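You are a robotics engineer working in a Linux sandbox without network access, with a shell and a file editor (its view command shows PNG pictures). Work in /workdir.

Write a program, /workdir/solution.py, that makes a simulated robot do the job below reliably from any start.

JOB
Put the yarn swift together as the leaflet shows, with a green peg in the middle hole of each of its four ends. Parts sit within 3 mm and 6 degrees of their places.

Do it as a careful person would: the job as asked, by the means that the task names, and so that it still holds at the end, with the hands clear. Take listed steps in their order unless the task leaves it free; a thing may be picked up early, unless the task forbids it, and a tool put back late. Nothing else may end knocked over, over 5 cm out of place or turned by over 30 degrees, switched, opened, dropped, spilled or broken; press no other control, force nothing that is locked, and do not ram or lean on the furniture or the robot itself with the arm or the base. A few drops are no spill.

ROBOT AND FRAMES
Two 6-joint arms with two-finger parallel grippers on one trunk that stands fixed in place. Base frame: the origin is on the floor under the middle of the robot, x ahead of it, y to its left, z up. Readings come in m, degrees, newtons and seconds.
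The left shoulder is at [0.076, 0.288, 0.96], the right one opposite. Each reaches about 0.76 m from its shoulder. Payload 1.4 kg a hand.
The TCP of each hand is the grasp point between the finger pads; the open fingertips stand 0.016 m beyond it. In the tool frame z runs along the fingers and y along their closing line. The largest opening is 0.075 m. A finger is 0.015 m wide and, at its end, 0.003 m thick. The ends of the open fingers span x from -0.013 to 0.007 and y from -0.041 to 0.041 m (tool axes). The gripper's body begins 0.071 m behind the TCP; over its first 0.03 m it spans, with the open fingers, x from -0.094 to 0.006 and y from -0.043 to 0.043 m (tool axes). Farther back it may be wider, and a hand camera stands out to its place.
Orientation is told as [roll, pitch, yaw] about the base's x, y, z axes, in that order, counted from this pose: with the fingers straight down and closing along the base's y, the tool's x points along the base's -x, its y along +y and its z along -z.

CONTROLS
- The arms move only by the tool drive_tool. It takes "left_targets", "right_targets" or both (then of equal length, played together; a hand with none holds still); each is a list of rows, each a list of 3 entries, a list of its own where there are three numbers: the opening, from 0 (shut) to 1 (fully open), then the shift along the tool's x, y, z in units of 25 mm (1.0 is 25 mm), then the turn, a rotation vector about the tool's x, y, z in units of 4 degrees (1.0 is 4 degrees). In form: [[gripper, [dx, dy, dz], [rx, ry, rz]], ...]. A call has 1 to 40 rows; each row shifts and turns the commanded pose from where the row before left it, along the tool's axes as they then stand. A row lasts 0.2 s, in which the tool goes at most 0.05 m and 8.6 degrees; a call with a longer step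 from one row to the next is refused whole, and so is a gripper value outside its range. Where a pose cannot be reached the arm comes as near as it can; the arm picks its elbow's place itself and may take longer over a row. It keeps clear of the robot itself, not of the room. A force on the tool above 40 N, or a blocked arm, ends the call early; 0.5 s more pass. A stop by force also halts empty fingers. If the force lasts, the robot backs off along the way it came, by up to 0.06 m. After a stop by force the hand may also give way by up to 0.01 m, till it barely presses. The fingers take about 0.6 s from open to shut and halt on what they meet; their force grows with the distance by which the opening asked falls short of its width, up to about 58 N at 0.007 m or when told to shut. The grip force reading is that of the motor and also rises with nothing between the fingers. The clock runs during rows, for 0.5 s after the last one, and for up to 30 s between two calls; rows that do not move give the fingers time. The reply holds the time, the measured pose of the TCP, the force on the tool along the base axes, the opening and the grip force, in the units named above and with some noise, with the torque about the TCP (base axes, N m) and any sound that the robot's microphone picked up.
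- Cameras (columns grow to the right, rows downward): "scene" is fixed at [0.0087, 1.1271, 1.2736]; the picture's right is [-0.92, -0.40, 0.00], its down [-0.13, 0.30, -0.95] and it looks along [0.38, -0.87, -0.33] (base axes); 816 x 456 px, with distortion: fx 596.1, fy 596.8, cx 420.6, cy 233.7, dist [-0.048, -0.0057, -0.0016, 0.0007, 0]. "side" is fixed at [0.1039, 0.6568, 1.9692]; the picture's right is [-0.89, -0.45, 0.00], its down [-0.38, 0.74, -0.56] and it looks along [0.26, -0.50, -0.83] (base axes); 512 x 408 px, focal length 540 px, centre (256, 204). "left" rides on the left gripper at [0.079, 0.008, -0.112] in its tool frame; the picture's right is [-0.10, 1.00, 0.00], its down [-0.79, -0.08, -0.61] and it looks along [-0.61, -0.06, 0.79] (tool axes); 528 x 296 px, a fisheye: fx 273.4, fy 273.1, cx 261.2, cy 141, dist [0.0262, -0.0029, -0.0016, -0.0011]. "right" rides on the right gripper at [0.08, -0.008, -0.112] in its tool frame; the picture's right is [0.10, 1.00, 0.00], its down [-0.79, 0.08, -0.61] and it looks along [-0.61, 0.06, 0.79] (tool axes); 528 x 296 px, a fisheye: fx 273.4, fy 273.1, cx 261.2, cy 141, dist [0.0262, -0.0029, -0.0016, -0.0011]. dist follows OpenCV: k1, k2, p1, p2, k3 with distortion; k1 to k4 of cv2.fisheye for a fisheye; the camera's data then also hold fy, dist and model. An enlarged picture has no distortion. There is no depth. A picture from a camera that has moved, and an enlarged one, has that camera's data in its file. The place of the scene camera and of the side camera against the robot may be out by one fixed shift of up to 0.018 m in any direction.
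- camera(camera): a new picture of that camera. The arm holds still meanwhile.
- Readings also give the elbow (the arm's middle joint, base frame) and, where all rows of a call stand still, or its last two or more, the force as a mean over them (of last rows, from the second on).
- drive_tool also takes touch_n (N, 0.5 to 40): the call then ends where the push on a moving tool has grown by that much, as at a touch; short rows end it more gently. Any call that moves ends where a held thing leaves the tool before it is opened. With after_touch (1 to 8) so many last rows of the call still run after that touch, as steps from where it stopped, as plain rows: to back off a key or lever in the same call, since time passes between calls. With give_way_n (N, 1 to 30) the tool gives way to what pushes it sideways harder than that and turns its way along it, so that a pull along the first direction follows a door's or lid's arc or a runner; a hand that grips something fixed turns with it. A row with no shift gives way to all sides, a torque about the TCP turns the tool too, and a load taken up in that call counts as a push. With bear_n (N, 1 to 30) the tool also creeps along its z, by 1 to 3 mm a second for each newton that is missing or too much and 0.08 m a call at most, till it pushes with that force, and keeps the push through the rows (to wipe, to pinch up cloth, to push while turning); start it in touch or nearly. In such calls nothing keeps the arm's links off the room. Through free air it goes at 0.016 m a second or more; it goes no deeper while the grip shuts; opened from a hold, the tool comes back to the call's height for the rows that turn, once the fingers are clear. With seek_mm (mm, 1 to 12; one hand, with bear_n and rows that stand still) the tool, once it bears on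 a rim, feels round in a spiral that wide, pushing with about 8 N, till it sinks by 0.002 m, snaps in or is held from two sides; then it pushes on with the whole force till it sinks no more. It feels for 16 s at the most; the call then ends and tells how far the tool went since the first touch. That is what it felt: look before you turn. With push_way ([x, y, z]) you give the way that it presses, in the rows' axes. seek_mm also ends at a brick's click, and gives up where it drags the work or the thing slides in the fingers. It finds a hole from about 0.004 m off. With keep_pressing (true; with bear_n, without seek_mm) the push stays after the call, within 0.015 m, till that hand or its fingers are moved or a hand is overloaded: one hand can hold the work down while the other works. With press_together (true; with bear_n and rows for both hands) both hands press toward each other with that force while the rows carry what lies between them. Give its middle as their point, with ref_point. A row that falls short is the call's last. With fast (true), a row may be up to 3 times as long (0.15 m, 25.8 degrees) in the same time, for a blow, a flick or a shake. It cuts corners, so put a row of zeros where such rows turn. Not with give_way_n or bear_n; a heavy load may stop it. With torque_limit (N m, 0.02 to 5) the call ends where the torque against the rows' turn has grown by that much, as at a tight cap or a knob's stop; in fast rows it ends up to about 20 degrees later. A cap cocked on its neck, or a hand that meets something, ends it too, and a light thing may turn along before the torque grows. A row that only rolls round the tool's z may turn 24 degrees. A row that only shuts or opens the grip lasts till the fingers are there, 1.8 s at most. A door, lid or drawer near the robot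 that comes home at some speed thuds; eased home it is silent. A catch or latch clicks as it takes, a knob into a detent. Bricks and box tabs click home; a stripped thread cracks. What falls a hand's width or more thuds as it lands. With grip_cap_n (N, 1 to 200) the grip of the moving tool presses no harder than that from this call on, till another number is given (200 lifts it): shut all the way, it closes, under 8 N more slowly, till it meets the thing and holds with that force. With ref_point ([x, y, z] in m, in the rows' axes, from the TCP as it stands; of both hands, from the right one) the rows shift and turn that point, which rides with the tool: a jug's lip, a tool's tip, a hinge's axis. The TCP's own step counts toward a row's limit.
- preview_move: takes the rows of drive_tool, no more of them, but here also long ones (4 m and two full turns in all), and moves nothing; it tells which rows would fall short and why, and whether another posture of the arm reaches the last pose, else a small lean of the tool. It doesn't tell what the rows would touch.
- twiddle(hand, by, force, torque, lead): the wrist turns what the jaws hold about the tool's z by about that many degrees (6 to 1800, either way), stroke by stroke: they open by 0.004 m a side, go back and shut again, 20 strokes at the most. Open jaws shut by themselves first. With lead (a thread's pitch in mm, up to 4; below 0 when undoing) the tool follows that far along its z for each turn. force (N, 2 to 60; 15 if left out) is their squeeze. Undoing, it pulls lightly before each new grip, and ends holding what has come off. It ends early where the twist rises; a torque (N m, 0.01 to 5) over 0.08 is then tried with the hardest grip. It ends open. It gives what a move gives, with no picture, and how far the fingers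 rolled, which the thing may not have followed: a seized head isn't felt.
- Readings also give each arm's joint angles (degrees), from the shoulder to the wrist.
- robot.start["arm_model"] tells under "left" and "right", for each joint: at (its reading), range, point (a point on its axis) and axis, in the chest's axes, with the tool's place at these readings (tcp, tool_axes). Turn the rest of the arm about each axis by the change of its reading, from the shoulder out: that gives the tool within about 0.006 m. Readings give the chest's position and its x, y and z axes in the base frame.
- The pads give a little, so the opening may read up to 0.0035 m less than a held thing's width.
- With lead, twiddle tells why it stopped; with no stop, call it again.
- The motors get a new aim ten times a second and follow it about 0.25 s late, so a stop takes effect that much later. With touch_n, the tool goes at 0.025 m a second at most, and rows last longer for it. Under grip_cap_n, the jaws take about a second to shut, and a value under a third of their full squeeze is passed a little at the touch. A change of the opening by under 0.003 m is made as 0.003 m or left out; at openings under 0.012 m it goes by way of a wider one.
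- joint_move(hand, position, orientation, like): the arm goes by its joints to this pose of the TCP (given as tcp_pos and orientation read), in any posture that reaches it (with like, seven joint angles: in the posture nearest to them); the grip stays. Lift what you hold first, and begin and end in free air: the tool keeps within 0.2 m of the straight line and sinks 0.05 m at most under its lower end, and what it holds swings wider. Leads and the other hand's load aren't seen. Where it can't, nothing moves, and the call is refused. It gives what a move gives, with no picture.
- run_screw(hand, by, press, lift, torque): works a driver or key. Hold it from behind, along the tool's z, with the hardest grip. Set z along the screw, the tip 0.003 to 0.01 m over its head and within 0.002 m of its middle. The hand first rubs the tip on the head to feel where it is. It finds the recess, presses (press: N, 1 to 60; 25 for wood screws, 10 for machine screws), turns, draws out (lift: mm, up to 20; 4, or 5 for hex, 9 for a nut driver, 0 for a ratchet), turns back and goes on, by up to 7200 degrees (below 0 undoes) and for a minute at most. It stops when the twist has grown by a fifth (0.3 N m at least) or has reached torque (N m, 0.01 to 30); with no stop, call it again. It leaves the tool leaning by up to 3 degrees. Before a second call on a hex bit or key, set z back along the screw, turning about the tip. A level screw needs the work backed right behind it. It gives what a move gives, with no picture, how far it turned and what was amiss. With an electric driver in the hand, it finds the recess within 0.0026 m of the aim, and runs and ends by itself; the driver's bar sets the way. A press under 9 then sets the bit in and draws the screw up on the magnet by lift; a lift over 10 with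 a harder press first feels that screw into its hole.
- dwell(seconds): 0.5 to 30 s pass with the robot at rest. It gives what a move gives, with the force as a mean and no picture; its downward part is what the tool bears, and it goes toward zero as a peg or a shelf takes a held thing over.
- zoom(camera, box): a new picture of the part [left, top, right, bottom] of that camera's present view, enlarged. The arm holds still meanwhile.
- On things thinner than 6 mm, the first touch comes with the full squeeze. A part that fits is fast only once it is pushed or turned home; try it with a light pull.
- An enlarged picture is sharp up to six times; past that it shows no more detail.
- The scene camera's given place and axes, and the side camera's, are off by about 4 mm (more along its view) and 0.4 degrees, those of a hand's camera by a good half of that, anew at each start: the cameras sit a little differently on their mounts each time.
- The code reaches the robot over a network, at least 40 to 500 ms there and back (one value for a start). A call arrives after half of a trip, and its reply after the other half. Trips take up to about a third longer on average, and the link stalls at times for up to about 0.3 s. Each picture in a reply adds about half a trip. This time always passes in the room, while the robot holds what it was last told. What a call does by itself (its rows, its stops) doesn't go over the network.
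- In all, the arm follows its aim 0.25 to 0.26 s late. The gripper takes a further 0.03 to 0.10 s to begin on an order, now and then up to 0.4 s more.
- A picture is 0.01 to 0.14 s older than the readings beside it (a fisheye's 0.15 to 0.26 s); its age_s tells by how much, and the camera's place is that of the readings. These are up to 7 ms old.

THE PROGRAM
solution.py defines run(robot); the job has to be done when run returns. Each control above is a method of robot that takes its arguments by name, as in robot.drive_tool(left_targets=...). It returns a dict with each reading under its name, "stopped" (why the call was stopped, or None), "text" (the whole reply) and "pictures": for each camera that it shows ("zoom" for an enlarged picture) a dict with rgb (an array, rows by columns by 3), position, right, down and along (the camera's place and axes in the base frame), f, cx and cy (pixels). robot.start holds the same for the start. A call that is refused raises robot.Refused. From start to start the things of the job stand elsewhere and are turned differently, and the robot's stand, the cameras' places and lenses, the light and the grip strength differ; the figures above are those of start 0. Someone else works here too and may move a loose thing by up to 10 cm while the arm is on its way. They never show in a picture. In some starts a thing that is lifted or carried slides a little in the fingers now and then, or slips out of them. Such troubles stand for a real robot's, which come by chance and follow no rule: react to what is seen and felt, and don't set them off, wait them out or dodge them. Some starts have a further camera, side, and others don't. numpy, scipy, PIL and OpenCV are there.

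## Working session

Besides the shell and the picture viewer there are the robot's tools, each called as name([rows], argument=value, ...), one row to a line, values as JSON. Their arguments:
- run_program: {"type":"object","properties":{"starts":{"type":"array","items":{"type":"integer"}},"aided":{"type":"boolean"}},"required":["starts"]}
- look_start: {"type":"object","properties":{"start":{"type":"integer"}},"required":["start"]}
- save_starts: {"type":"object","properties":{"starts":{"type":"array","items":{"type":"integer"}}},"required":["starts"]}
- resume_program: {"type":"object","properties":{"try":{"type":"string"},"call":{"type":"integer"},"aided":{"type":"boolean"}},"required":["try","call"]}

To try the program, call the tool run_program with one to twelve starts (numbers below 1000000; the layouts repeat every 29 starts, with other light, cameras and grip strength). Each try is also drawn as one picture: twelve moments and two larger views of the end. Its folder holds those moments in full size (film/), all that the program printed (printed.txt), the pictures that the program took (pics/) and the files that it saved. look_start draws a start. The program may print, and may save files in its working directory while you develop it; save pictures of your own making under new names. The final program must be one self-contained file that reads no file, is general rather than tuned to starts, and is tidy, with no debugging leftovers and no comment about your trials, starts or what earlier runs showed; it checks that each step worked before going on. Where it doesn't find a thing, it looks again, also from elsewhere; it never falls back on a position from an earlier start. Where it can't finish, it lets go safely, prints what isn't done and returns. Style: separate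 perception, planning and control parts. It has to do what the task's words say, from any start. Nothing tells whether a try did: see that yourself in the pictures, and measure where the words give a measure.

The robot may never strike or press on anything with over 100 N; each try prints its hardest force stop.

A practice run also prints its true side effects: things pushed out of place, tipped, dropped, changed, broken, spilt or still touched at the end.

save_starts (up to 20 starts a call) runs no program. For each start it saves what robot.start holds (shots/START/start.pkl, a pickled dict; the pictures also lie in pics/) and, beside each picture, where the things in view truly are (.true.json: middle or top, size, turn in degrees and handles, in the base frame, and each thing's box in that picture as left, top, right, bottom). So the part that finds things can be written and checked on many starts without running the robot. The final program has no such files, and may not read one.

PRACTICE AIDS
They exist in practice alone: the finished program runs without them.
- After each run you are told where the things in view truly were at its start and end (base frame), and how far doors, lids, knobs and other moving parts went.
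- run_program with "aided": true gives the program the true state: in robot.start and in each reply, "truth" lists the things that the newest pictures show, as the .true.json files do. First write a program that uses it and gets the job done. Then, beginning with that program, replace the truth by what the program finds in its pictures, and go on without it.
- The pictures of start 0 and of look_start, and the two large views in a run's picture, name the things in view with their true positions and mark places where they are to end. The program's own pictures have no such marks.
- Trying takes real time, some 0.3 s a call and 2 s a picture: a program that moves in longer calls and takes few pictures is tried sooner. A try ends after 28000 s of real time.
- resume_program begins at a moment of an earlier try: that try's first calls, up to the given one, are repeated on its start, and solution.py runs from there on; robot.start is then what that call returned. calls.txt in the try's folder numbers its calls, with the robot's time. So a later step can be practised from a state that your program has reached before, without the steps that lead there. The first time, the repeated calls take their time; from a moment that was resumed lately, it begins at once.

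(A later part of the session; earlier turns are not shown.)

run_program(starts=[0,2,3], aided=true)

```text
start 0: the program ran to its end; ended at 723 s after 562 calls; force stops 0; side effects: none; picture: runs/023_start0/film.png
truly, at the start (base frame, m): swift base middle [0.494, -0.008, 0.77], turned -12.0 degrees; dark cross foot middle [0.486, 0.196, 0.763], turned -14.0 degrees; bearing disc middle [0.653, -0.287, 0.752], turned -36.0 degrees; swift arm middle [0.505, 0.273, 0.763], turned -14.0 degrees; swift arm middle [0.524, 0.351, 0.763], turned -14.0 degrees; green yarn peg middle [0.411, -0.324, 0.798], turned -84.0 degrees; green yarn peg middle [0.421, -0.423, 0.798], turned -84.0 degrees; green yarn peg middle [0.51, -0.313, 0.798], turned -84.0 degrees; green yarn peg middle [0.521, -0.412, 0.798], turned -84.0 degrees; closet door middle [0.377, -0.766, 1.056], slid to 0.88 (shut 0.0, open 0.88); swift bar board middle [0.505, 0.273, 0.747], turned -104.0 degrees; swift peg board middle [0.516, -0.373, 0.752], turned -84.0 degrees
truly, at the end (base frame, m): swift base middle [0.457, -0.036, 0.77], turned 0.0 degrees; dark cross foot middle [0.456, -0.036, 0.749], turned -90.0 degrees; bearing disc middle [0.456, -0.036, 0.764], turned 23.0 degrees; swift arm middle [0.457, -0.036, 0.779], turned 1.0 degrees; swift arm middle [0.457, -0.036, 0.779], turned -90.0 degrees; green yarn peg middle [0.352, -0.037, 0.822], turned -39.0 degrees; green yarn peg middle [0.562, -0.035, 0.822], turned -38.0 degrees; green yarn peg middle [0.457, 0.069, 0.822], turned -38.0 degrees; green yarn peg middle [0.457, -0.141, 0.822], turned -51.0 degrees; swift bar board middle [0.505, 0.273, 0.747], turned -104.0 degrees; swift peg board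 middle [0.515, -0.372, 0.752], turned -84.0 degrees; closet door middle [0.377, -0.766, 1.056], slid to 0.88 (shut 0.0, open 0.88)
truly, parts that move: closet door slides from 0 (shut) to 880 (open) mm: 880 at the start, 880 to 880 on the way, 880 at the end
Trying again: the left hand was stopped (stopped in row 4 (left hand): the held thing left the tool; the commanded pose is now the measured one).
Trying again: the first peg is not where it was.
Trying again: the first peg is not where it was.
Trying again: the first peg is not where it was.
Trying again: the first peg is not where it was.
Trying again: the first peg is not where it was.
Trying again: the first peg is not where it was.
Trying again: the first peg is not where it was.
Trying again: the first peg is not where it was.
Trying again: the first peg is not where it was.
Trying again: the first peg is not where it was.
Not finished: the first peg does not sit in its place.

start 2: the program ran to its end; ended at 774 s after 448 calls; force stops 0; side effects: none; picture: runs/023_start2/film.png
truly, at the start (base frame, m): swift base middle [0.541, 0.052, 0.77], turned 13.0 degrees; dark cross foot middle [0.491, 0.337, 0.763], turned 1.0 degrees; bearing disc middle [0.57, -0.18, 0.752], turned 65.0 degrees; swift arm middle [0.49, 0.417, 0.763], turned 1.0 degrees; swift arm middle [0.488, 0.497, 0.763], turned 1.0 degrees; green yarn peg middle [0.402, -0.13, 0.798], turned -91.0 degrees; green yarn peg middle [0.4, -0.23, 0.798], turned -91.0 degrees; green yarn peg middle [0.502, -0.132, 0.798], turned -91.0 degrees; green yarn peg middle [0.5, -0.232, 0.798], turned -91.0 degrees; closet door middle [0.377, -0.616, 1.056], slid to 0.88 (shut 0.0, open 0.88); swift bar board middle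 [0.49, 0.417, 0.747], turned -89.0 degrees; swift peg board middle [0.501, -0.192, 0.752], turned -91.0 degrees
truly, at the end (base frame, m): swift base middle [0.45, 0.072, 0.77], turned 0.0 degrees; dark cross foot middle [0.45, 0.072, 0.749], turned -90.0 degrees; bearing disc middle [0.45, 0.072, 0.764], turned 111.0 degrees; swift arm middle [0.45, 0.072, 0.779], turned 1.0 degrees; swift arm middle [0.45, 0.072, 0.779], turned -90.0 degrees; green yarn peg middle [0.45, 0.177, 0.822], turned -67.0 degrees; green yarn peg middle [0.405, -0.237, 0.798], turned -126.0 degrees; green yarn peg middle [0.699, 0.151, 0.748], turned 72.0 degrees; green yarn peg middle [0.504, -0.239, 0.798], turned -80.0 degrees; closet door middle [0.377, -0.616, 1.056], slid to 0.88 (shut 0.0, open 0.88); swift bar board middle [0.49, 0.418, 0.747], turned -89.0 degrees; swift peg board middle [0.505, -0.199, 0.752], turned -91.0 degrees
truly, parts that move: closet door slides from 0 (shut) to 880 (open) mm: 880 at the start, 880 to 880 on the way, 880 at the end
Trying again: the disc is not where it was.
Trying again: the right hand was stopped (stopped in row 20 (right hand): the arm was blocked; the commanded pose is now the measured one).
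Trying again: the third peg is not where it was.
Trying again: the third peg is not where it was.
Trying again: the third peg is not where it was.
Trying again: the third peg is not where it was.
Trying again: the third peg is not where it was.
Trying again: the third peg is not where it was.
Trying again: the third peg is not where it was.
Trying again: the third peg is not where it was.
Trying again: the third peg is not where it was.
Trying again: the third peg is not where it was.
Not finished: the third peg does not sit in its place.

start 3: the program ran to its end; ended at 191 s after 119 calls; force stops 0; side effects: none; picture: runs/023_start3/film.png
truly, at the start (base frame, m): swift base middle [0.546, 0.168, 0.77], turned 5.0 degrees; dark cross foot middle [0.529, 0.28, 0.763], turned 5.0 degrees; bearing disc middle [0.647, -0.143, 0.752], turned -78.0 degrees; swift arm middle [0.522, 0.36, 0.763], turned 5.0 degrees; swift arm middle [0.514, 0.44, 0.763], turned 5.0 degrees; green yarn peg middle [0.406, -0.197, 0.798], turned -80.0 degrees; green yarn peg middle [0.423, -0.295, 0.798], turned -80.0 degrees; green yarn peg middle [0.505, -0.18, 0.798], turned -80.0 degrees; green yarn peg middle [0.522, -0.278, 0.798], turned -80.0 degrees; closet door middle [0.377, -0.666, 1.056], slid to 0.88 (shut 0.0, open 0.88); swift peg board middle [0.515, -0.239, 0.752], turned -80.0 degrees; swift bar board middle [0.522, 0.36, 0.747], turned -85.0 degrees
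truly, at the end (base frame, m): swift base middle [0.464, 0.049, 0.77], turned 0.0 degrees; dark cross foot middle [0.464, 0.048, 0.749], turned -90.0 degrees; bearing disc middle [0.647, -0.14, 0.752], turned -80.0 degrees; swift arm middle [0.522, 0.36, 0.763], turned 5.0 degrees; swift arm middle [0.514, 0.44, 0.763], turned 5.0 degrees; green yarn peg middle [0.406, -0.196, 0.798], turned -80.0 degrees; green yarn peg middle [0.423, -0.295, 0.798], turned -80.0 degrees; green yarn peg middle [0.505, -0.179, 0.798], turned -80.0 degrees; green yarn peg middle [0.522, -0.278, 0.798], turned -80.0 degrees; closet door middle [0.377, -0.666, 1.056], slid to 0.88 (shut 0.0, open 0.88); swift bar board middle [0.522, 0.36, 0.747], turned -85.0 degrees; swift peg board middle [0.515, -0.238, 0.752], turned -80.0 degrees
truly, parts that move: closet door slides from 0 (shut) to 880 (open) mm: 880 at the start, 880 to 880 on the way, 880 at the end
Trying again: the disc has slipped.
Trying again: the disc has slipped.
Trying again: the disc has slipped.
Trying again: the disc has slipped.
Trying again: the disc has slipped.
Trying again: the disc has slipped.
Trying again: the disc has slipped.
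Trying again: the disc has slipped.
Trying again: the disc has slipped.
Trying again: the disc has slipped.
Not finished: the disc does not sit in its place.
```

```bash
cd /workdir && cat src/b_perception.py | head -400
```

```text
# ======================================================================================
# Perception
# ======================================================================================

GRIPPER_GREY = 0.25     # the fingers' brightness where the table's is 1
MAP_STEP = 0.002
MAP_X, MAP_Y = np.arange(0.15, 0.95, MAP_STEP), np.arange(-0.75, 0.75, MAP_STEP)


def ramp(values, zero, one):
    return np.clip((values - zero) / (one - zero), 0, 1)


def likeness(rgb, colour):
    """How much each white-balanced pixel looks like the colour class, from 0 to 1."""
    logs = np.log(np.maximum(rgb, 0) + 0.01)
    red, blue, light = logs[..., 0] - logs[..., 1], logs[..., 2] - logs[..., 1], rgb[..., 1]
    if colour == WOOD:
        return ramp(blue, -0.1, -0.25) * ramp(red, -0.1, 0.03) * ramp(red + 0.35 * blue, 0.2, 0.12) \
            * ramp(light, 0.2, 0.35)
    if colour == DARK:
        return ramp(red, 0.05, 0.18) * ramp(red + 0.35 * blue, 0.04, 0.11) * ramp(light, 0.8, 0.55)
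    if colour == GREEN:
        return ramp(red, -0.15, -0.35) * ramp(blue, -0.03, -0.15)
    if colour == SLATE:
        return ramp(blue - red, -0.2, -0.05) * ramp(red, -0.35, -0.2) * ramp(light, 0.8, 0.6)
    grey = ramp(np.hypot(red, blue), 0.22, 0.12)
    return grey * ramp(light, 0.25, 0.5) if colour == WHITE else grey * ramp(light, 1.0, 0.5)


def likenesses(rgb, colours):
    """The likeness of each column of pixels to its own colour class."""
    like = np.zeros(rgb.shape[:2])
    for colour in set(colours):
        like[:, colours == colour] = likeness(rgb[:, colours == colour], colour)
    return like


def whiteness(rgb):
    """Like the white class, but only where it is well lit."""
    return likeness(rgb, WHITE) * ramp(rgb[..., 1], 0.55, 0.9)


def camera_pose(shot):
    axes = np.array([shot["right"], shot["down"], shot["along"]]).T
    left, _, right = np.linalg.svd(axes)
    return rigid(left @ right, shot["position"])


class Picture:
    """An enlarged, distortion-free picture of a hand camera, placed in the room."""

    def __init__(self, shot, mount, tool, doubt, opening, gains=None):
        self.tool, self.pose, self.doubt = tool, tool @ mount, doubt
        self.focal, self.centre = shot["f"], np.array([shot["cx"], shot["cy"]]) - 0.5
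        raw = cv2.GaussianBlur(shot["rgb"].astype(np.float32), (0, 0), 0.6)
        self.size = np.array(raw.shape[1::-1])
        gripper = np.zeros(raw.shape[:2], np.uint8)
        for hull in gripper_hulls(opening):
            outline = np.clip(self.project(carry(tool, hull))[0], -1e5, 1e5)
            cv2.fillConvexPoly(gripper, cv2.convexHull(outline.round().astype(np.int32)), 1)
        self.gains = self._white_balance(raw, gripper) if gains is None else gains
        self.rgb = raw * self.gains
        margin = 2 * int(0.012 * self.focal) + 1
        self.clear = 1.0 - cv2.dilate(gripper, np.ones((margin, margin), np.uint8)).astype(np.float32)

    @staticmethod
    def _white_balance(raw, gripper):
        """Gains that make the grey fingers neutral and the brightest wide grey surface 1."""
        fingers = raw[cv2.erode(gripper, np.ones((25, 25), np.uint8)) > 0]
        fingers = fingers[fingers[:, 1] <= np.percentile(fingers[:, 1], 70)]
        gains = GRIPPER_GREY / np.median(fingers, axis=0)
        seen = (raw * gains)[(gripper == 0) & (whiteness(raw * gains) > 0.5)]
        if len(seen) > 0.1 * gripper.size:
            gains = gains / np.percentile(seen[:, 1], 70)
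        return gains.astype(np.float32)

    @property
    def eye(self):
        return self.pose[:3, 3]

    def moved(self, motion):
        other = copy.copy(self)
        other.tool, other.pose = motion @ self.tool, motion @ self.pose
        return other

    def project(self, points):
        """Pixels and depths of points of the room."""
        local = (points - self.eye) @ self.pose[:3, :3]
        depth = local[..., 2]
        return local[..., :2] / np.maximum(depth, 0.005)[..., None] * self.focal + self.centre, depth

    def remoteness(self, point):
        """How far a point seems to shift over the table for each radian that the camera errs."""
        sight = self.eye - point
        return sight @ sight / max(sight[2], 0.001)

    def sample(self, image, pixels):
        pixels = pixels.astype(np.float32)
        return cv2.remap(image, pixels[..., 0], pixels[..., 1], cv2.INTER_LINEAR)

    def shows(self, points, border=2.0):
        pixels, depth = self.project(points)
        inside = (depth > 0.02) & np.all((pixels > border) & (pixels < self.size - 1 - border), axis=-1)
        return inside & (self.sample(self.clear, pixels[None])[0] > 0.99)

    def from_above(self, image, height):
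        """The image laid on the level plane at this height, and where the plane is in view."""
        x, y = np.meshgrid(MAP_X, MAP_Y, indexing="ij")
        pixels, depth = self.project(np.stack([x, y, np.full_like(x, height)], axis=-1))
        seen = (self.sample(self.clear, pixels) > 0.99) & (depth > 0.02)
        return self.sample(image.astype(np.float32), pixels), seen.astype(np.float32)


@dataclass
class Item:
    """A part at a pose; spread tells how far it may be from there."""
    shape: Shape
    pose: np.ndarray
    spread: np.ndarray = field(default_factory=lambda: spread(5, 3, 2, 4))
    held: bool = False
    pivot: np.ndarray = field(default_factory=lambda: np.zeros(3))  # the point that it would turn about
    support: float = 0.0    # the share of its outline that the picture bears out
    merit: float = 0.0      # edge points borne out around its middle, less those that are not
    seen: int = 0           # outline points in view
    remoteness: float = 0.0     # of the view that it was seen in
    leaning: np.ndarray = None  # the further step, in its own axes, that the picture alone asks for
    doubt: np.ndarray = None    # the covariance of that step

    @property
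    def place(self):
        return self.pose[:3, 3]

    @property
    def found(self):
        return self.seen >= 25 and self.support >= 0.55

    def moved(self, motion):
        return replace(self, pose=motion @ self.pose)


def visible_edges(picture, item, scene):
    """The item's edge samples that the picture should show, with a flag for outline edges."""
    eye = carry(inverse(item.pose), picture.eye)
    edges = item.shape.outline(eye)
    sight = unit(eye - edges["point"])
    one, other = (edges["face"] * sight).sum(axis=1), (edges["other_face"] * sight).sum(axis=1)
    outline = (one * other < 0) & ~edges["hole"]
    keep = np.where(edges["hole"], one > 0.15, outline | (np.minimum(one, other) > 0.3))
    keep &= picture.shows(carry(item.pose, edges["point"]))
    edges, outline = edges[keep], outline[keep]
    lifted = edges["point"] + 0.0002 * (edges["face"] + edges["other_face"])
    lifted[edges["hole"]] += 0.002 * edges["face"][edges["hole"]]
    keep = np.ones(len(edges), bool)
    for body in scene:
        local = inverse(body.pose)
        keep &= ~body.shape.hides(carry(local @ item.pose, lifted), carry(local, picture.eye))
    return edges[keep], outline[keep]


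def edge_frames(picture, pose, edges):
    """Each edge sample's pixel, its direction there, and the outward direction across it."""
    points, rotation = carry(pose, edges["point"]), pose[:3, :3]
    pixels = picture.project(points)[0]
    along = unit(picture.project(points + 1e-4 * edges["tangent"] @ rotation.T)[0] - pixels)
    outward = np.where(edges["hole"][:, None], edges["other_face"], edges["face"] + edges["other_face"])
    lean = picture.project(points + 1e-4 * outward @ rotation.T)[0] - pixels
    across = along[:, ::-1] * (1, -1)
    return pixels, along, across * np.where((across * lean).sum(axis=1) < 0, -1, 1)[:, None]


def slide(picture, items, scene, reach=0.024):
    """How well the items' outlines show at best, and the motion over the table that brings them there."""
    samples = []
    for item in items:
        edges, outline = visible_edges(picture, item, scene)
        edges = edges[(outline | edges["hole"]) & (edges["colour"] == item.shape.colour)]
        samples.append((edges, carry(item.pose, edges["point"]), edge_frames(picture, item.pose, edges)[2]))
    edges, points, across = (np.concatenate(part) for part in zip(*samples))
    if len(edges) < 10:
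        return 0.0, np.eye(4)
    edges, points, across = (part[::1 + len(part) // 120] for part in (edges, points, across))
    steps = np.arange(-reach, reach + 0.001, 0.002)
    shifts = np.array(list(itertools.product(steps, steps, [0.0])))
    best = (-1.0, None)
    for yaw in np.arange(-6, 6.1, 1.5) if items[0].shape.boxes else [0.0]:
        turned = swayed(items[0].place, np.radians([0, 0, 0, 0, 0, yaw]))
        pixels = picture.project(carry(turned, points) + shifts[:, None])[0]
        inner, outer = (picture.sample(picture.rgb, pixels + way * across) for way in (-2.5, 2.5))
        lighter = inner.mean(axis=2) - outer.mean(axis=2)
        contrast = np.linalg.norm(inner - outer, axis=2) / (0.15 + np.minimum(inner, outer).mean(axis=2))
        kind = np.where(edges["hole"], lighter > 0, 1.3 - likenesses(outer, edges["colour"]))
        score = np.sqrt(np.minimum(contrast, 0.4)) * kind * likenesses(inner, edges["colour"])
        score = (score * picture.sample(picture.clear, pixels)).mean(axis=1)
        score *= 1 - 0.15 * np.linalg.norm(shifts, axis=1) / reach - 0.01 * abs(yaw)
        if score.max() > best[0]:
            best = score.max(), shift(*shifts[score.argmax()]) @ turned
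    return best


@dataclass
class Match:
    """Edge samples of a part, each with the picture's edge that was found for it."""
    edges: np.ndarray
    outline: np.ndarray     # whether the sample is on the part's outline
    targets: np.ndarray     # pixels
    across: np.ndarray
    valid: np.ndarray
    likeness: np.ndarray    # of the pixels on the part's side
    contrast: np.ndarray


def match_edges(picture, pose, edges, outline, reach):
    """For each edge sample, the best fitting image edge within reach pixels across it."""
    pixels, along, across = edge_frames(picture, pose, edges)
    steps = np.arange(-reach - 2, reach + 2.01, 0.5)
    track = pixels[:, None] + steps[:, None] * across[:, None]
    colours = sum(picture.sample(picture.rgb, track + side * along[:, None]) for side in (-1, 0, 1)) / 3
    clear = picture.sample(picture.clear, track) > 0.99
    like = likenesses(colours.swapaxes(0, 1), edges["colour"]).T
    slope = np.linalg.norm(colours[:, 2:] - colours[:, :-2], axis=2)[:, 2:-2]
    light = colours.mean(axis=2)
    inner, outer = like[:, :-8], like[:, 8:]
    darker = light[:, :-8] - light[:, 8:]
    kind = np.where(outline[:, None], 1.15 - outer, 0.3)
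    kind = np.where(edges["hole"][:, None], darker > 0, kind) * (inner + 0.05)
    here = slope[:, 1:-1]
    contrast = here / (0.15 + np.minimum(light[:, :-8], light[:, 8:]))
    peak = (here >= slope[:, :-2]) & (here >= slope[:, 2:]) & (contrast > 0.035) & clear[:, 4:-4]
    score = peak * np.sqrt(contrast) * kind * np.exp(-(steps[4:-4] / reach)**2)
    best, rows = score.argmax(axis=1), np.arange(len(edges))
    before, at, after = (slope[rows, best + k] for k in range(3))
    offset = steps[best + 4] + 0.25 * (before - after) / np.minimum(before - 2 * at + after, -1e-9)
    valid = (score[rows, best] > 0) & (abs(offset) < reach + 1)
    targets = pixels + np.where(valid, offset, 0)[:, None] * across
    return Match(edges, outline, targets, across, valid, inner[rows, best], contrast[rows, best])


def edge_equations(picture, points, match):
    """Pixel misses, and how they change as each point moves through the room."""
    (pixels, depth), targets, across = picture.project(points), match.targets, match.across
    slant = (pixels - picture.centre) / picture.focal
    gradient = np.c_[across, -(across * slant).sum(axis=1)] * (picture.focal / depth)[:, None]
    return ((pixels - targets) * across).sum(axis=1), gradient @ picture.pose[:3, :3].T


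def lever(pose, points, gradient):
    return np.c_[gradient @ pose[:3, :3], np.cross(points - pose[:3, 3], gradient) @ pose[:3, :3]]


def shared_errors(match, points):
    """Ways in which many edge samples err alike, one to a column, each at its usual size in pixels.

    Blur and shadow shift whole edges, above all those on the table, and a peg's flats alter its girth.
    """
    edges = match.edges
    kinds = edges["kind"][:, None] == np.unique(edges["kind"])
    on_table = points[:, 2] < TABLE + 0.002
    girth = (edges["colour"] == GREEN) & (abs(edges["tangent"][:, 2]) > 0.9)
    return np.c_[kinds * np.where(on_table, 0.6, 0.25)[:, None], 0.25 * match.outline, girth]


def fit(picture, items, others=()):
    """Moves the camera and the items, each within its doubt, until their edges match.

    Others only hide things. Returns the corrected picture and the moved items.
    """
    prior = block_diag(np.linalg.inv(picture.doubt), *[np.diag(item.spread**-2) for item in items])
    state = np.zeros(len(prior))

    def placed():
        sway = swayed(picture.tool[:3, 3], state[:6])
        return picture.moved(sway), [
            replace(item, pose=(sway if item.held else np.eye(4)) @ item.pose @ swayed(item.pivot, own),
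                    support=0.0, seen=0)
            for item, own in zip(items, state[6:].reshape(-1, 6))]

    widest = np.array([np.clip(1.6 * item.spread[2 * item.held], 0.004 * (not item.held), 0.02) * picture.focal
                       / np.linalg.norm(item.place - picture.eye) for item in items]).clip(3, 40)
    for radii in np.round(np.vstack([widest, np.geomspace(widest, 2, 6), np.full(len(items), 2)])):
        view, current = placed()
        matches, evidence = {}, {}
        for k, item in enumerate(current):
            edges, outline = visible_edges(view, item, current + list(others))
            if len(edges):
                matches[k] = match_edges(view, item.pose, edges, outline, radii[k])
        for _ in range(3):
            normal, pull = prior.copy(), -prior @ state
            for k, match in matches.items():
                points = carry(current[k].pose, match.edges["point"])
                miss, gradient = edge_equations(view, points, match)
                rows = np.c_[lever(shift(*view.tool[:3, 3]), points, gradient) * (0 if items[k].held else -1),
                             lever(current[k].pose @ shift(*items[k].pivot), points, gradient)]
                scale = max(0.5, radii[k] / 4)
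                weight = match.valid / (1 + (miss / scale)**2)**1.5 / (4 * scale**2)
                shared = shared_errors(match, points)
                felt = shared.T * weight
                weighted = rows.T * weight - (felt @ rows).T @ np.linalg.solve(felt @ shared + np.eye(len(felt)), felt)
                columns = np.r_[:6, 6 * k + 6:6 * k + 12]
                normal[np.ix_(columns, columns)] += weighted @ rows
                pull[columns] -= weighted @ miss
                evidence[k] = weighted[6:] @ rows[:, 6:], -weighted[6:] @ miss
            state = state + np.linalg.solve(normal, pull)
            view, current = placed()
    view.doubt = np.linalg.inv(normal)[:6, :6]
    for k, (information, pull) in evidence.items():
        current[k].doubt = np.linalg.inv(information + np.diag(spread(50, 50, 30, 30)**-2))
        current[k].leaning = current[k].doubt @ pull
        judge(view, current[k], matches[k])
    return view, current


def judge(picture, item, match):
    """Notes how well the picture bears the item out, by its weaker kind of edges."""
    edges = match.edges
    near = match.valid & (abs(edge_equations(picture, carry(item.pose, edges["point"]), match)[0]) < 1.2)
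    coloured = match.likeness > 0.25
    good = near & (coloured | (match.contrast > 0.12) | (edges["colour"] == STEEL))
    telling = match.outline | edges["hole"]
    lengthwise = abs(edges["tangent"][:, np.subtract(*item.shape.bounds()).argmin()]) > 0.9999
    shares = [good[group].mean() for group in (telling & lengthwise, telling & ~lengthwise) if group.sum() >= 8]
    item.support = min(shares, default=0.0) * ramp((good & coloured).sum() / max(good.sum(), 1), 0.05, 0.3)
    item.seen = int(telling.sum())
    item.remoteness = picture.remoteness(item.place)
    middle = abs(edges["point"][:, 0]) < 0.021
    item.merit = (good & middle).sum() - 2.0 * (telling & middle & ~good).sum()


def peaks(score, threshold, gap, count):
    """Map cells of the best scores, at least gap apart."""
    score, found = score.copy(), []
    while len(found) < count and score.max() > threshold:
        i, j = np.unravel_index(score.argmax(), score.shape)
        found.append((i, j))
        cv2.circle(score, (int(j), int(i)), int(gap / MAP_STEP), -1.0, -1)
    return found


def spot_slabs(picture, like, length, width, height, count=4):
    """Level poses at which a rectangle of this likeness and size may lie, best first."""
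    like, seen = picture.from_above(like, height)
    evidence = cv2.resize((2 * like - 1) * seen, None, fx=0.5, fy=0.5, interpolation=cv2.INTER_AREA)
    rows, columns = evidence.shape
    side = int(np.hypot(rows, columns)) + 1
    inner = [int(size / MAP_STEP / 4) * 2 + 1 for size in (length, width)]
    outer = [inner[0] + 10, inner[1] + 6]
    best, best_yaw = np.full(evidence.shape, -1, np.float32), np.zeros(evidence.shape)
    for yaw in range(-90, 90, 3):
        warp = cv2.getRotationMatrix2D((columns / 2, rows / 2), -yaw, 1)
        warp[:, 2] += (side / 2 - columns / 2, side / 2 - rows / 2)
        turned = cv2.warpAffine(evidence, warp, (side, side))
        core, whole = (cv2.boxFilter(turned, -1, tuple(size[::-1]), normalize=False) for size in (inner, outer))
        ring = np.prod(outer) - np.prod(inner)
        score = 0.6 * core / np.prod(inner) - 0.4 * (whole - core) / ring
        score = cv2.warpAffine(score, warp, (columns, rows), flags=cv2.INTER_LINEAR | cv2.WARP_INVERSE_MAP)
        best_yaw[score > best], best = yaw, np.maximum(score, best)
    best = cv2.resize(best, None, fx=2, fy=2, interpolation=cv2.INTER_CUBIC)
    return [level(MAP_X[i], MAP_Y[j], height, best_yaw[i // 2, j // 2])
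            for i, j in peaks(best, 0.35, max(0.03, width), count)]


def spot_discs(picture, height, count=4):
    """Level poses at which a white ring with a dark hole may lie, best first."""
    light, seen = picture.from_above(np.log(picture.rgb[..., 1] + 0.05), height)
    white = picture.from_above(whiteness(picture.rgb), height)[0]
    radius = np.hypot(*np.mgrid[-18:19, -18:19]) * MAP_STEP

    def mean(image, near, far):
        kernel = ((radius >= near) & (radius <= far)).astype(np.float32)
        return cv2.filter2D(image, -1, kernel / kernel.sum())

    face = mean(light, 0.009, 0.019)
    blotchy = np.sqrt(np.maximum(mean(light**2, 0.009, 0.019) - face**2, 0))
    score = np.minimum(face - mean(light, 0, 0.003), 0.5) + np.minimum(face - mean(light, 0.027, 0.034), 0.3)
    score = (score - 3 * blotchy) * (mean(white * seen, 0.009, 0.019) > 0.8) * seen
    return [level(MAP_X[i], MAP_Y[j], height) for i, j in peaks(score, 0.12, 0.03, count)]


def spot_pegs(picture, height, count=6):
    """Poses at which a peg may stand with its shoulder at this height, best first."""
    green = likeness(picture.rgb, GREEN)

    def layer(z):
        like, seen = picture.from_above(green, height + z)
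        return cv2.blur((2 * like - 1) * seen, (5, 5))

    body = np.mean([layer(z) for z in np.linspace(0.005, PEG_LENGTH - 0.005, 6)], axis=0)
    ends = np.mean([layer(z) for z in (-0.022, -0.014, PEG_LENGTH + 0.014)], axis=0)
    return [level(MAP_X[i], MAP_Y[j], height) for i, j in peaks(0.7 * body - 0.3 * ends, 0.55, 0.04, count)]


def spot(picture, shape):
    """Guesses at where things of this shape are in the picture."""
    if shape is BOARD:
        like = np.max([likeness(picture.rgb, colour) for colour in (SLATE, WOOD, DARK, GREEN)], axis=0)
        return [Item(shape, pose, spread(30, 3, 0.6, 8))
                for pose in spot_slabs(picture, like, *BOARD_SIZE[:2], TABLE + BOARD_SIZE[2], count=3)]
    if shape is DISC:
        return [Item(shape, raised(pose, -DISC_HEIGHT / 2), spread(3, 4, 4, 0.01))
                for pose in spot_discs(picture, TABLE + 0.016)]
```

```bash
cd /workdir && cat src/b_perception.py | tail -n +401
```

```text
    if shape is SEATED_PEG:
        return [Item(shape, pose, spread(4, 2, 1, 0.01)) for pose in spot_pegs(picture, TABLE + SOCKET_TOP)]
    length = 2 * shape.bounds()[1][0]
    return [Item(shape, raised(pose, -0.005), spread(6, 8, (0.5, 2), 6))
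            for pose in spot_slabs(picture, likeness(picture.rgb, shape.colour), length, BAR_WIDTH, TABLE + 0.022)]


PEGS = ("first peg", "second peg", "third peg", "fourth peg")
BOARDS = ("one board", "other board")
FEET, ARMS = ("base", "cross foot"), ("lower arm", "upper arm")
STAND = (*FEET, "disc")
SHAPES = {**dict.fromkeys(BOARDS, BOARD), "base": BASE, "cross foot": FOOT, "lower arm": LOWER_ARM,
          "upper arm": UPPER_ARM_BAR, **dict.fromkeys(PEGS, SEATED_PEG), "disc": DISC}
TWINS = {BASE: FOOT, FOOT: BASE, LOWER_ARM: UPPER_ARM_BAR, UPPER_ARM_BAR: LOWER_ARM}


class Scene:
    """Where the things were last seen."""

    def __init__(self):
        self.things = {}
        self.built = {}     # the parts of the swift so far, each with its place on the base
        self.swift = None   # the base's pose, as all the parts on its pin tell it
        self.spin = 0.0     # how far the arms have turned on the pin

    def besides(self, *names):
        return [item for name, item in self.things.items() if name not in names]

    def boards(self):
        return [self.things[name] for name in BOARDS if name in self.things]

    def obstacles(self, *names):
        """The things but these, and the room that the seated pegs would sweep if the arms turned."""
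        pegs = [self.place_of(name) for name in PEGS if name in self.built]
        sweep = [Item(PEGS_SWEEP, level(*self.swift[:2, 3], pose[2, 3])) for pose in pegs[:1]]
        return self.besides(*names) + sweep

    def place_of(self, name):
        return self.swift @ turn("z", 0.0 if name in STAND else self.spin) @ self.built[name]

    def expected(self, name):
        """The thing as remembered; set exactly level if it seems to rest as it should."""
        item = self.things[name]
        if item.held:
            return item
        x, y, z = item.place
        on_board = any(board.shape.distance(carry(inverse(board.pose), [(x, y, TABLE + 0.003)]))[0] < 0
                       for board in self.boards())
        if item.shape is BOARD:
            rest, lean = TABLE + BOARD_SIZE[2], 0.4
        elif item.shape is DISC:
            rest, lean = TABLE + on_board * BOARD_SIZE[2] + DISC_HEIGHT / 2, 0.3
        elif item.shape.boxes:
            rest, lean = TABLE + on_board * RAIL_TOP + BAR_HEIGHT / 2, 0.1
        else:
            rest, lean = TABLE + SOCKET_TOP, 1.2
        yaw = 3 if item.shape.boxes else 0.01
        if name in self.built:
            rocks = name not in STAND and "upper arm" in self.built
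            return Item(item.shape, self.place_of(name), spread(3, 0.4, max(lean, 1.0 * rocks), yaw))
        if lean_of(item.pose) < 2.5 and abs(z - rest) < 0.005:
            return Item(item.shape, level(x, y, rest, yaw_of(item.pose)), spread(5, 0.4, lean, yaw))
        return Item(item.shape, item.pose, spread(5, 3, (1, 2) if item.shape.boxes else 3, yaw))

    def update(self, items, unsure=()):
        """Remembers the items; hidden parts of the swift follow those that were seen."""
        self.things.update(items)
        on_pin = {name: items[name] for name in self.built if name in items and name not in (*PEGS, *unsure)}
        if not on_pin:
            return

        def turned(names):
            turns = [wrap(yaw_of(on_pin[name].pose) - yaw_of(self.place_of(name)), 180)
                     for name in names if name in on_pin]
            return np.mean(turns) if turns else 0.0

        weights = [item.pose[:2, :2] @ np.linalg.inv(item.doubt)[:2, :2] @ item.pose[:2, :2].T
                   for item in on_pin.values()]
        centre = np.linalg.solve(sum(weights), sum(w @ item.place[:2] for w, item in zip(weights, on_pin.values())))
        self.swift = level(*centre, self.swift[2, 3], yaw_of(self.swift) + turned(FEET))
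        self.spin += turned(ARMS)
        self.arrange(set(self.built) - set(items))

    def arrange(self, names):
        for name in names:
            self.things[name] = replace(self.things[name], pose=self.place_of(name))


class Reckoning:
    """A Kalman filter over both arms' errors and the things' places (x, y and yaw).

    A thing seen from two postures shows how the arm errs, and that in turn corrects the places
    of all the things that this arm has seen.
    """
    LASTING, PASSING, SHIFT = [1.5, 2.0, 2.0, 4.0, 3.0, 4.0], 0.45, 3.0
    TIP_DOUBT = 0.006       # the readings are much truer in position than in orientation
    PLANAR = [0, 1, 5]
    UNKNOWN, RESTLESS = spread(100, 0, 0, 30)[PLANAR], spread(0.7, 0, 0, 0.3)[PLANAR]

    def __init__(self, arms, scene):
        self.arms, self.scene = arms, scene
        self.joints = {arm.side: np.zeros(6) for arm in arms}
        blocks = {arm.side: self._arm_doubt(arm) for arm in arms}
        blocks.update(dict.fromkeys(SHAPES, np.diag(self.UNKNOWN**2)))
        self.covariance = block_diag(*blocks.values())
        ends = np.cumsum([len(block) for block in blocks.values()])
        self.slots = {name: np.arange(end - len(blocks[name]), end) for name, end in zip(blocks, ends)}

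    def _arm_doubt(self, arm):
        doubt = np.diag(np.r_[self.LASTING, [self.PASSING] * 6, [self.SHIFT] * 3]**2)
        slope = arm.sensitivity(shift(*ARM_ROOT[arm.side] + (0.38, 0, -0.1)) @ pointing(10))[:3]
        gain = doubt @ slope.T @ np.linalg.inv(slope @ doubt @ slope.T + self.TIP_DOUBT**2 * np.eye(3))
        return doubt - gain @ slope @ doubt

    def _fade(self, slots, kept, sizes):
        self.covariance[slots] *= kept
        self.covariance[:, slots] *= kept
        self.covariance[slots, slots] += np.square(sizes)

    def forget(self, name):
        self._fade(self.slots[name], 0.0, self.UNKNOWN)

    def expect(self, arm, read):
        """The tool's likely true pose at a new reading, and the covariance of that."""
        joints, slots = joints_of(arm.side, read)[0], self.slots[arm.side]
        kept = 0.98 * np.exp(-np.linalg.norm(joints - self.joints[arm.side]) / 60)
        self._fade(slots[6:12], kept, self.PASSING * np.sqrt(1 - kept**2))
        arm.errors[6:12] *= kept
        self.joints[arm.side] = joints
        slope = arm.sensitivity(read)
        doubt = slope @ self.covariance[np.ix_(slots, slots)] @ slope.T
        return arm.true_pose(read), doubt + np.diag(spread(0.1, 0.1, 0.01, 0.01)**2)

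    def learn(self, arm, read, tool, items, guesses):
        """Takes in items as a picture with the tool at this pose shows them, and as they were expected."""
        guesses = dict(guesses)
        for name, item in sorted(items.items(), key=lambda pair: pair[1].remoteness):
            built = name in self.scene.built
            if item.held or built and name in PEGS:
                continue
            mark = "base" if built else name
            self._fade(self.slots[mark], 1.0, self.RESTLESS)
            for moved in (False, True):
                if moved:
                    self.forget(mark)
                seen = item.moved(arm.true_pose(read) @ inverse(tool))
                change = self._update(*self._surprise(arm, read, mark, seen, guesses[name], built and name in ARMS))
                if change is not None:
                    self._apply(change, guesses)
                    break

    def _surprise(self, arm, read, mark, seen, guess, spins):
        """How the thing as seen differs from the guess: the difference, its slope and its noise."""
        axes = block_diag(seen.pose[:3, :3], seen.pose[:3, :3])
        loose = guess.spread.copy()
        loose[self.PLANAR] = 0.0005, 0.0005, 0.003 if seen.shape.boxes and not spins else 1.0
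        lever = np.eye(6)
        lever[:3, 3:] = np.cross(np.eye(3), seen.place - arm.true_pose(read)[:3, 3]).T
        slope = np.zeros((6, len(self.covariance)))
        slope[:, self.slots[arm.side]] = -lever @ arm.sensitivity(read)
        slope[self.PLANAR, self.slots[mark]] = 1.0
        return (sway_between(guess.pose, seen.pose) + axes @ seen.leaning, slope,
                axes @ (seen.doubt + np.diag(loose**2)) @ axes.T)

    def _update(self, surprise, slope, noise):
        """The change that explains the surprise, or None if that is beyond belief."""
        weight = np.linalg.inv(slope @ self.covariance @ slope.T + noise)
        if surprise @ weight @ surprise > 25:
            return None
        gain = self.covariance @ slope.T @ weight
        self.covariance -= gain @ slope @ self.covariance
        self.covariance = (self.covariance + self.covariance.T) / 2
        return gain @ surprise

    def _apply(self, change, guesses):
        def motion(mark, pivot):
            x, y, yaw = change[self.slots[mark]]
            return swayed(pivot, (x, y, 0, 0, 0, yaw))

        scene = self.scene
        for arm in self.arms:
            arm.errors += change[self.slots[arm.side]]
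        swift = motion("base", scene.swift[:3, 3]) if scene.built else None
        for things in (scene.things, guesses):
            for name, item in things.items():
                things[name] = item.moved(swift if name in scene.built else motion(name, item.place))
        if scene.built:
            scene.swift = swift @ scene.swift


class Sighting:
    """What one picture shows: the items found in it, and its camera as corrected by them."""

    def __init__(self, picture, scene):
        self.picture, self.scene, self.items = picture, scene, {}

    def _cover(self, names):
        things = {**self.scene.things, **self.items}
        return [item for name, item in things.items() if name not in names and item.shape is not BOARD]

    def _accept(self, picture, items):
        motion = picture.pose @ inverse(self.picture.pose)
        self.items = {**{name: item.moved(motion) for name, item in self.items.items()}, **items}
        self.picture = picture

    def in_view(self, item):
        return self.picture.shows(carry(item.pose, item.shape.edges["point"])).mean()

    def confirm(self, guesses, unsure=()):
        """Fits the guesses together and keeps those that the picture bears out."""
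        guesses = {name: item for name, item in guesses.items() if self.in_view(item) > 0.1}
        swift = [name for name in self.scene.built if name in guesses]
        loose = [[name] for name, item in guesses.items()
                 if name not in swift and not item.held and item.shape is not BOARD]
        guesses.update({name: self._better_hold(name, item) for name, item in guesses.items() if item.held})
        for group in [swift] * bool(swift) + loose:
            others = self._cover(guesses) + [item for name, item in guesses.items() if name not in group]
            guesses.update(zip(group, self._better_start([guesses[name] for name in group], others)))
        for name in set(unsure) & set(guesses):
            guess, others = guesses[name], self._cover(guesses) + [guesses[other] for other in guesses if other != name]
            wide = replace(guess, spread=guess.spread * (3, 3, 2, 2, 2, 2))
            starts = [wide.moved(shift(z=height)) for height in (0.0, 0.006, 0.012)]
            guesses[name] = self._best_of(guess, starts, others)
        while guesses:
            picture, items = fit(self.picture, list(guesses.values()), self._cover(guesses))
            found = {name: item for name, item in zip(guesses, items) if item.found}
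            if len(found) == len(guesses):
                return self._accept(picture, found)
            guesses = {name: guesses[name] for name in found}

    def _better_start(self, guesses, others):
        """The guesses as they are, or shifted over the table together if that fits better."""
        motion = slide(self.picture, guesses, guesses + others)[1]
        slid = [guess.moved(motion) for guess in guesses]
        distance, angle = apart(guesses[0].pose, slid[0].pose)
        if distance < 0.003 and angle < 1:
            return guesses

        def borne_out(start):
            items = fit(self.picture, start, others)[1]
            return sum(item.support * item.seen for item in items) / (10 + sum(item.seen for item in items))

        return max(guesses, slid, key=borne_out)

    def _better_hold(self, name, guess):
        """The guess at a held part, allowing for it to have pivoted or slid between the fingers."""
        tool, others = self.picture.tool, self._cover([name])
        loose = replace(guess, spread=guess.spread * (2, 2, 4, 2, 2, 2))
        starts = [loose.moved(shift(z=-sink) @ tool @ turn("y", pivot) @ inverse(tool))
                  for pivot in (0, 4, -4, 8, -8, 13, -13, 19, -19, 26, -26) for sink in (0.0, 0.006, 0.012)]
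        return self._best_of(guess, starts, others)

    def _best_of(self, guess, starts, others):
        """The guess, at the pose of the first fit that is well borne out, or else of the best."""
        best = guess
        for start in [guess, *starts]:
            best = max(best, fit(self.picture, [start], others)[1][0], key=lambda item: item.support * item.found)
            if best.support > 0.78:
                break
        return replace(guess, pose=best.pose)

    def find_swift(self):
        """Puts the scene's swift where the picture shows it, however it was shifted or its arms spun."""
        scene = self.scene
        stand, rotor = ([name for name in scene.built if (name in STAND) == low] for low in (True, False))

        def best_motion(names, centres, widest, reach):
            items, pivot = [scene.expected(name) for name in names], scene.swift[:3, 3]
            trials = []
            for centre, yaw in itertools.product(centres, np.arange(-widest, widest + 1, 12)):
                jump = swayed(pivot, (*centre[:2] - pivot[:2], 0, 0, 0, np.radians(yaw)))
                moved = [item.moved(jump) for item in items]
                score, motion = slide(self.picture, moved, moved + self._cover(names), reach)
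                trials.append((score * (1 - abs(yaw) / 900), motion @ jump))
            return max(trials, key=lambda trial: trial[0])[1]

        top = scene.things[(rotor or stand)[0]]
        likely = spot_slabs(self.picture, likeness(self.picture.rgb, top.shape.colour),
                            2 * top.shape.bounds()[1][0], BAR_WIDTH, top.place[2] + BAR_HEIGHT / 2)
        centres = [pose[:3, 3] for pose in [scene.swift, *likely]
                   if np.linalg.norm((pose - scene.swift)[:2, 3]) < 0.16
                   and all(np.linalg.norm(pose[:2, 3] - item.place[:2]) > 0.03 for item in self._cover(scene.built)
                           if not item.held)]
        scene.swift = best_motion(rotor or stand, centres, 180 if set(rotor) & set(PEGS) else 84, 0.012) @ scene.swift
        scene.arrange(scene.built)
        if rotor:
            scene.swift, scene.spin = scene.swift @ turn("z", scene.spin), 0.0
            yaw = yaw_of(best_motion(stand, [scene.swift[:3, 3]], 84, 0.002))
            scene.swift, scene.spin = scene.swift @ turn("z", yaw), -yaw
            scene.arrange(scene.built)

    def is_twin(self, name, item):
        """Whether the middle of this bar looks more like that of its look-alike."""
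        if item.shape not in TWINS:
            return False
        twin = Item(TWINS[item.shape], item.pose, spread(1, 1, 0.3, 0.3))
        own = replace(twin, shape=item.shape)
        merits = [fit(self.picture, [guess], self._cover([name]))[1][0].merit for guess in (own, twin)]
        return merits[1] >= merits[0]

    def discover(self, name):
        """Searches the whole picture for a thing; returns whether it is there."""
        shape, trials = SHAPES[name], []
        taken = [item for other, item in {**self.scene.things, **self.items}.items()
                 if other != name and item.shape.colour == shape.colour]
        for guess in spot(self.picture, shape):
            gap = 0.15 if shape is BOARD else 0.025
            if all(np.linalg.norm(guess.place[:2] - other.place[:2]) > gap for other in taken):
                trial = copy.copy(self)
                trial.confirm({name: guess})
                item = trial.items.get(name)
                if trial.picture is not self.picture and trial.in_view(item) > 0.7 \
                        and trial.picture.shows(item.place[None])[0] and not trial.is_twin(name, item):
                    trials.append(trial)
        if trials:
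            best = max(trials, key=lambda trial: trial.items[name].support)
            self.picture, self.items = best.picture, best.items
        return bool(trials)
```

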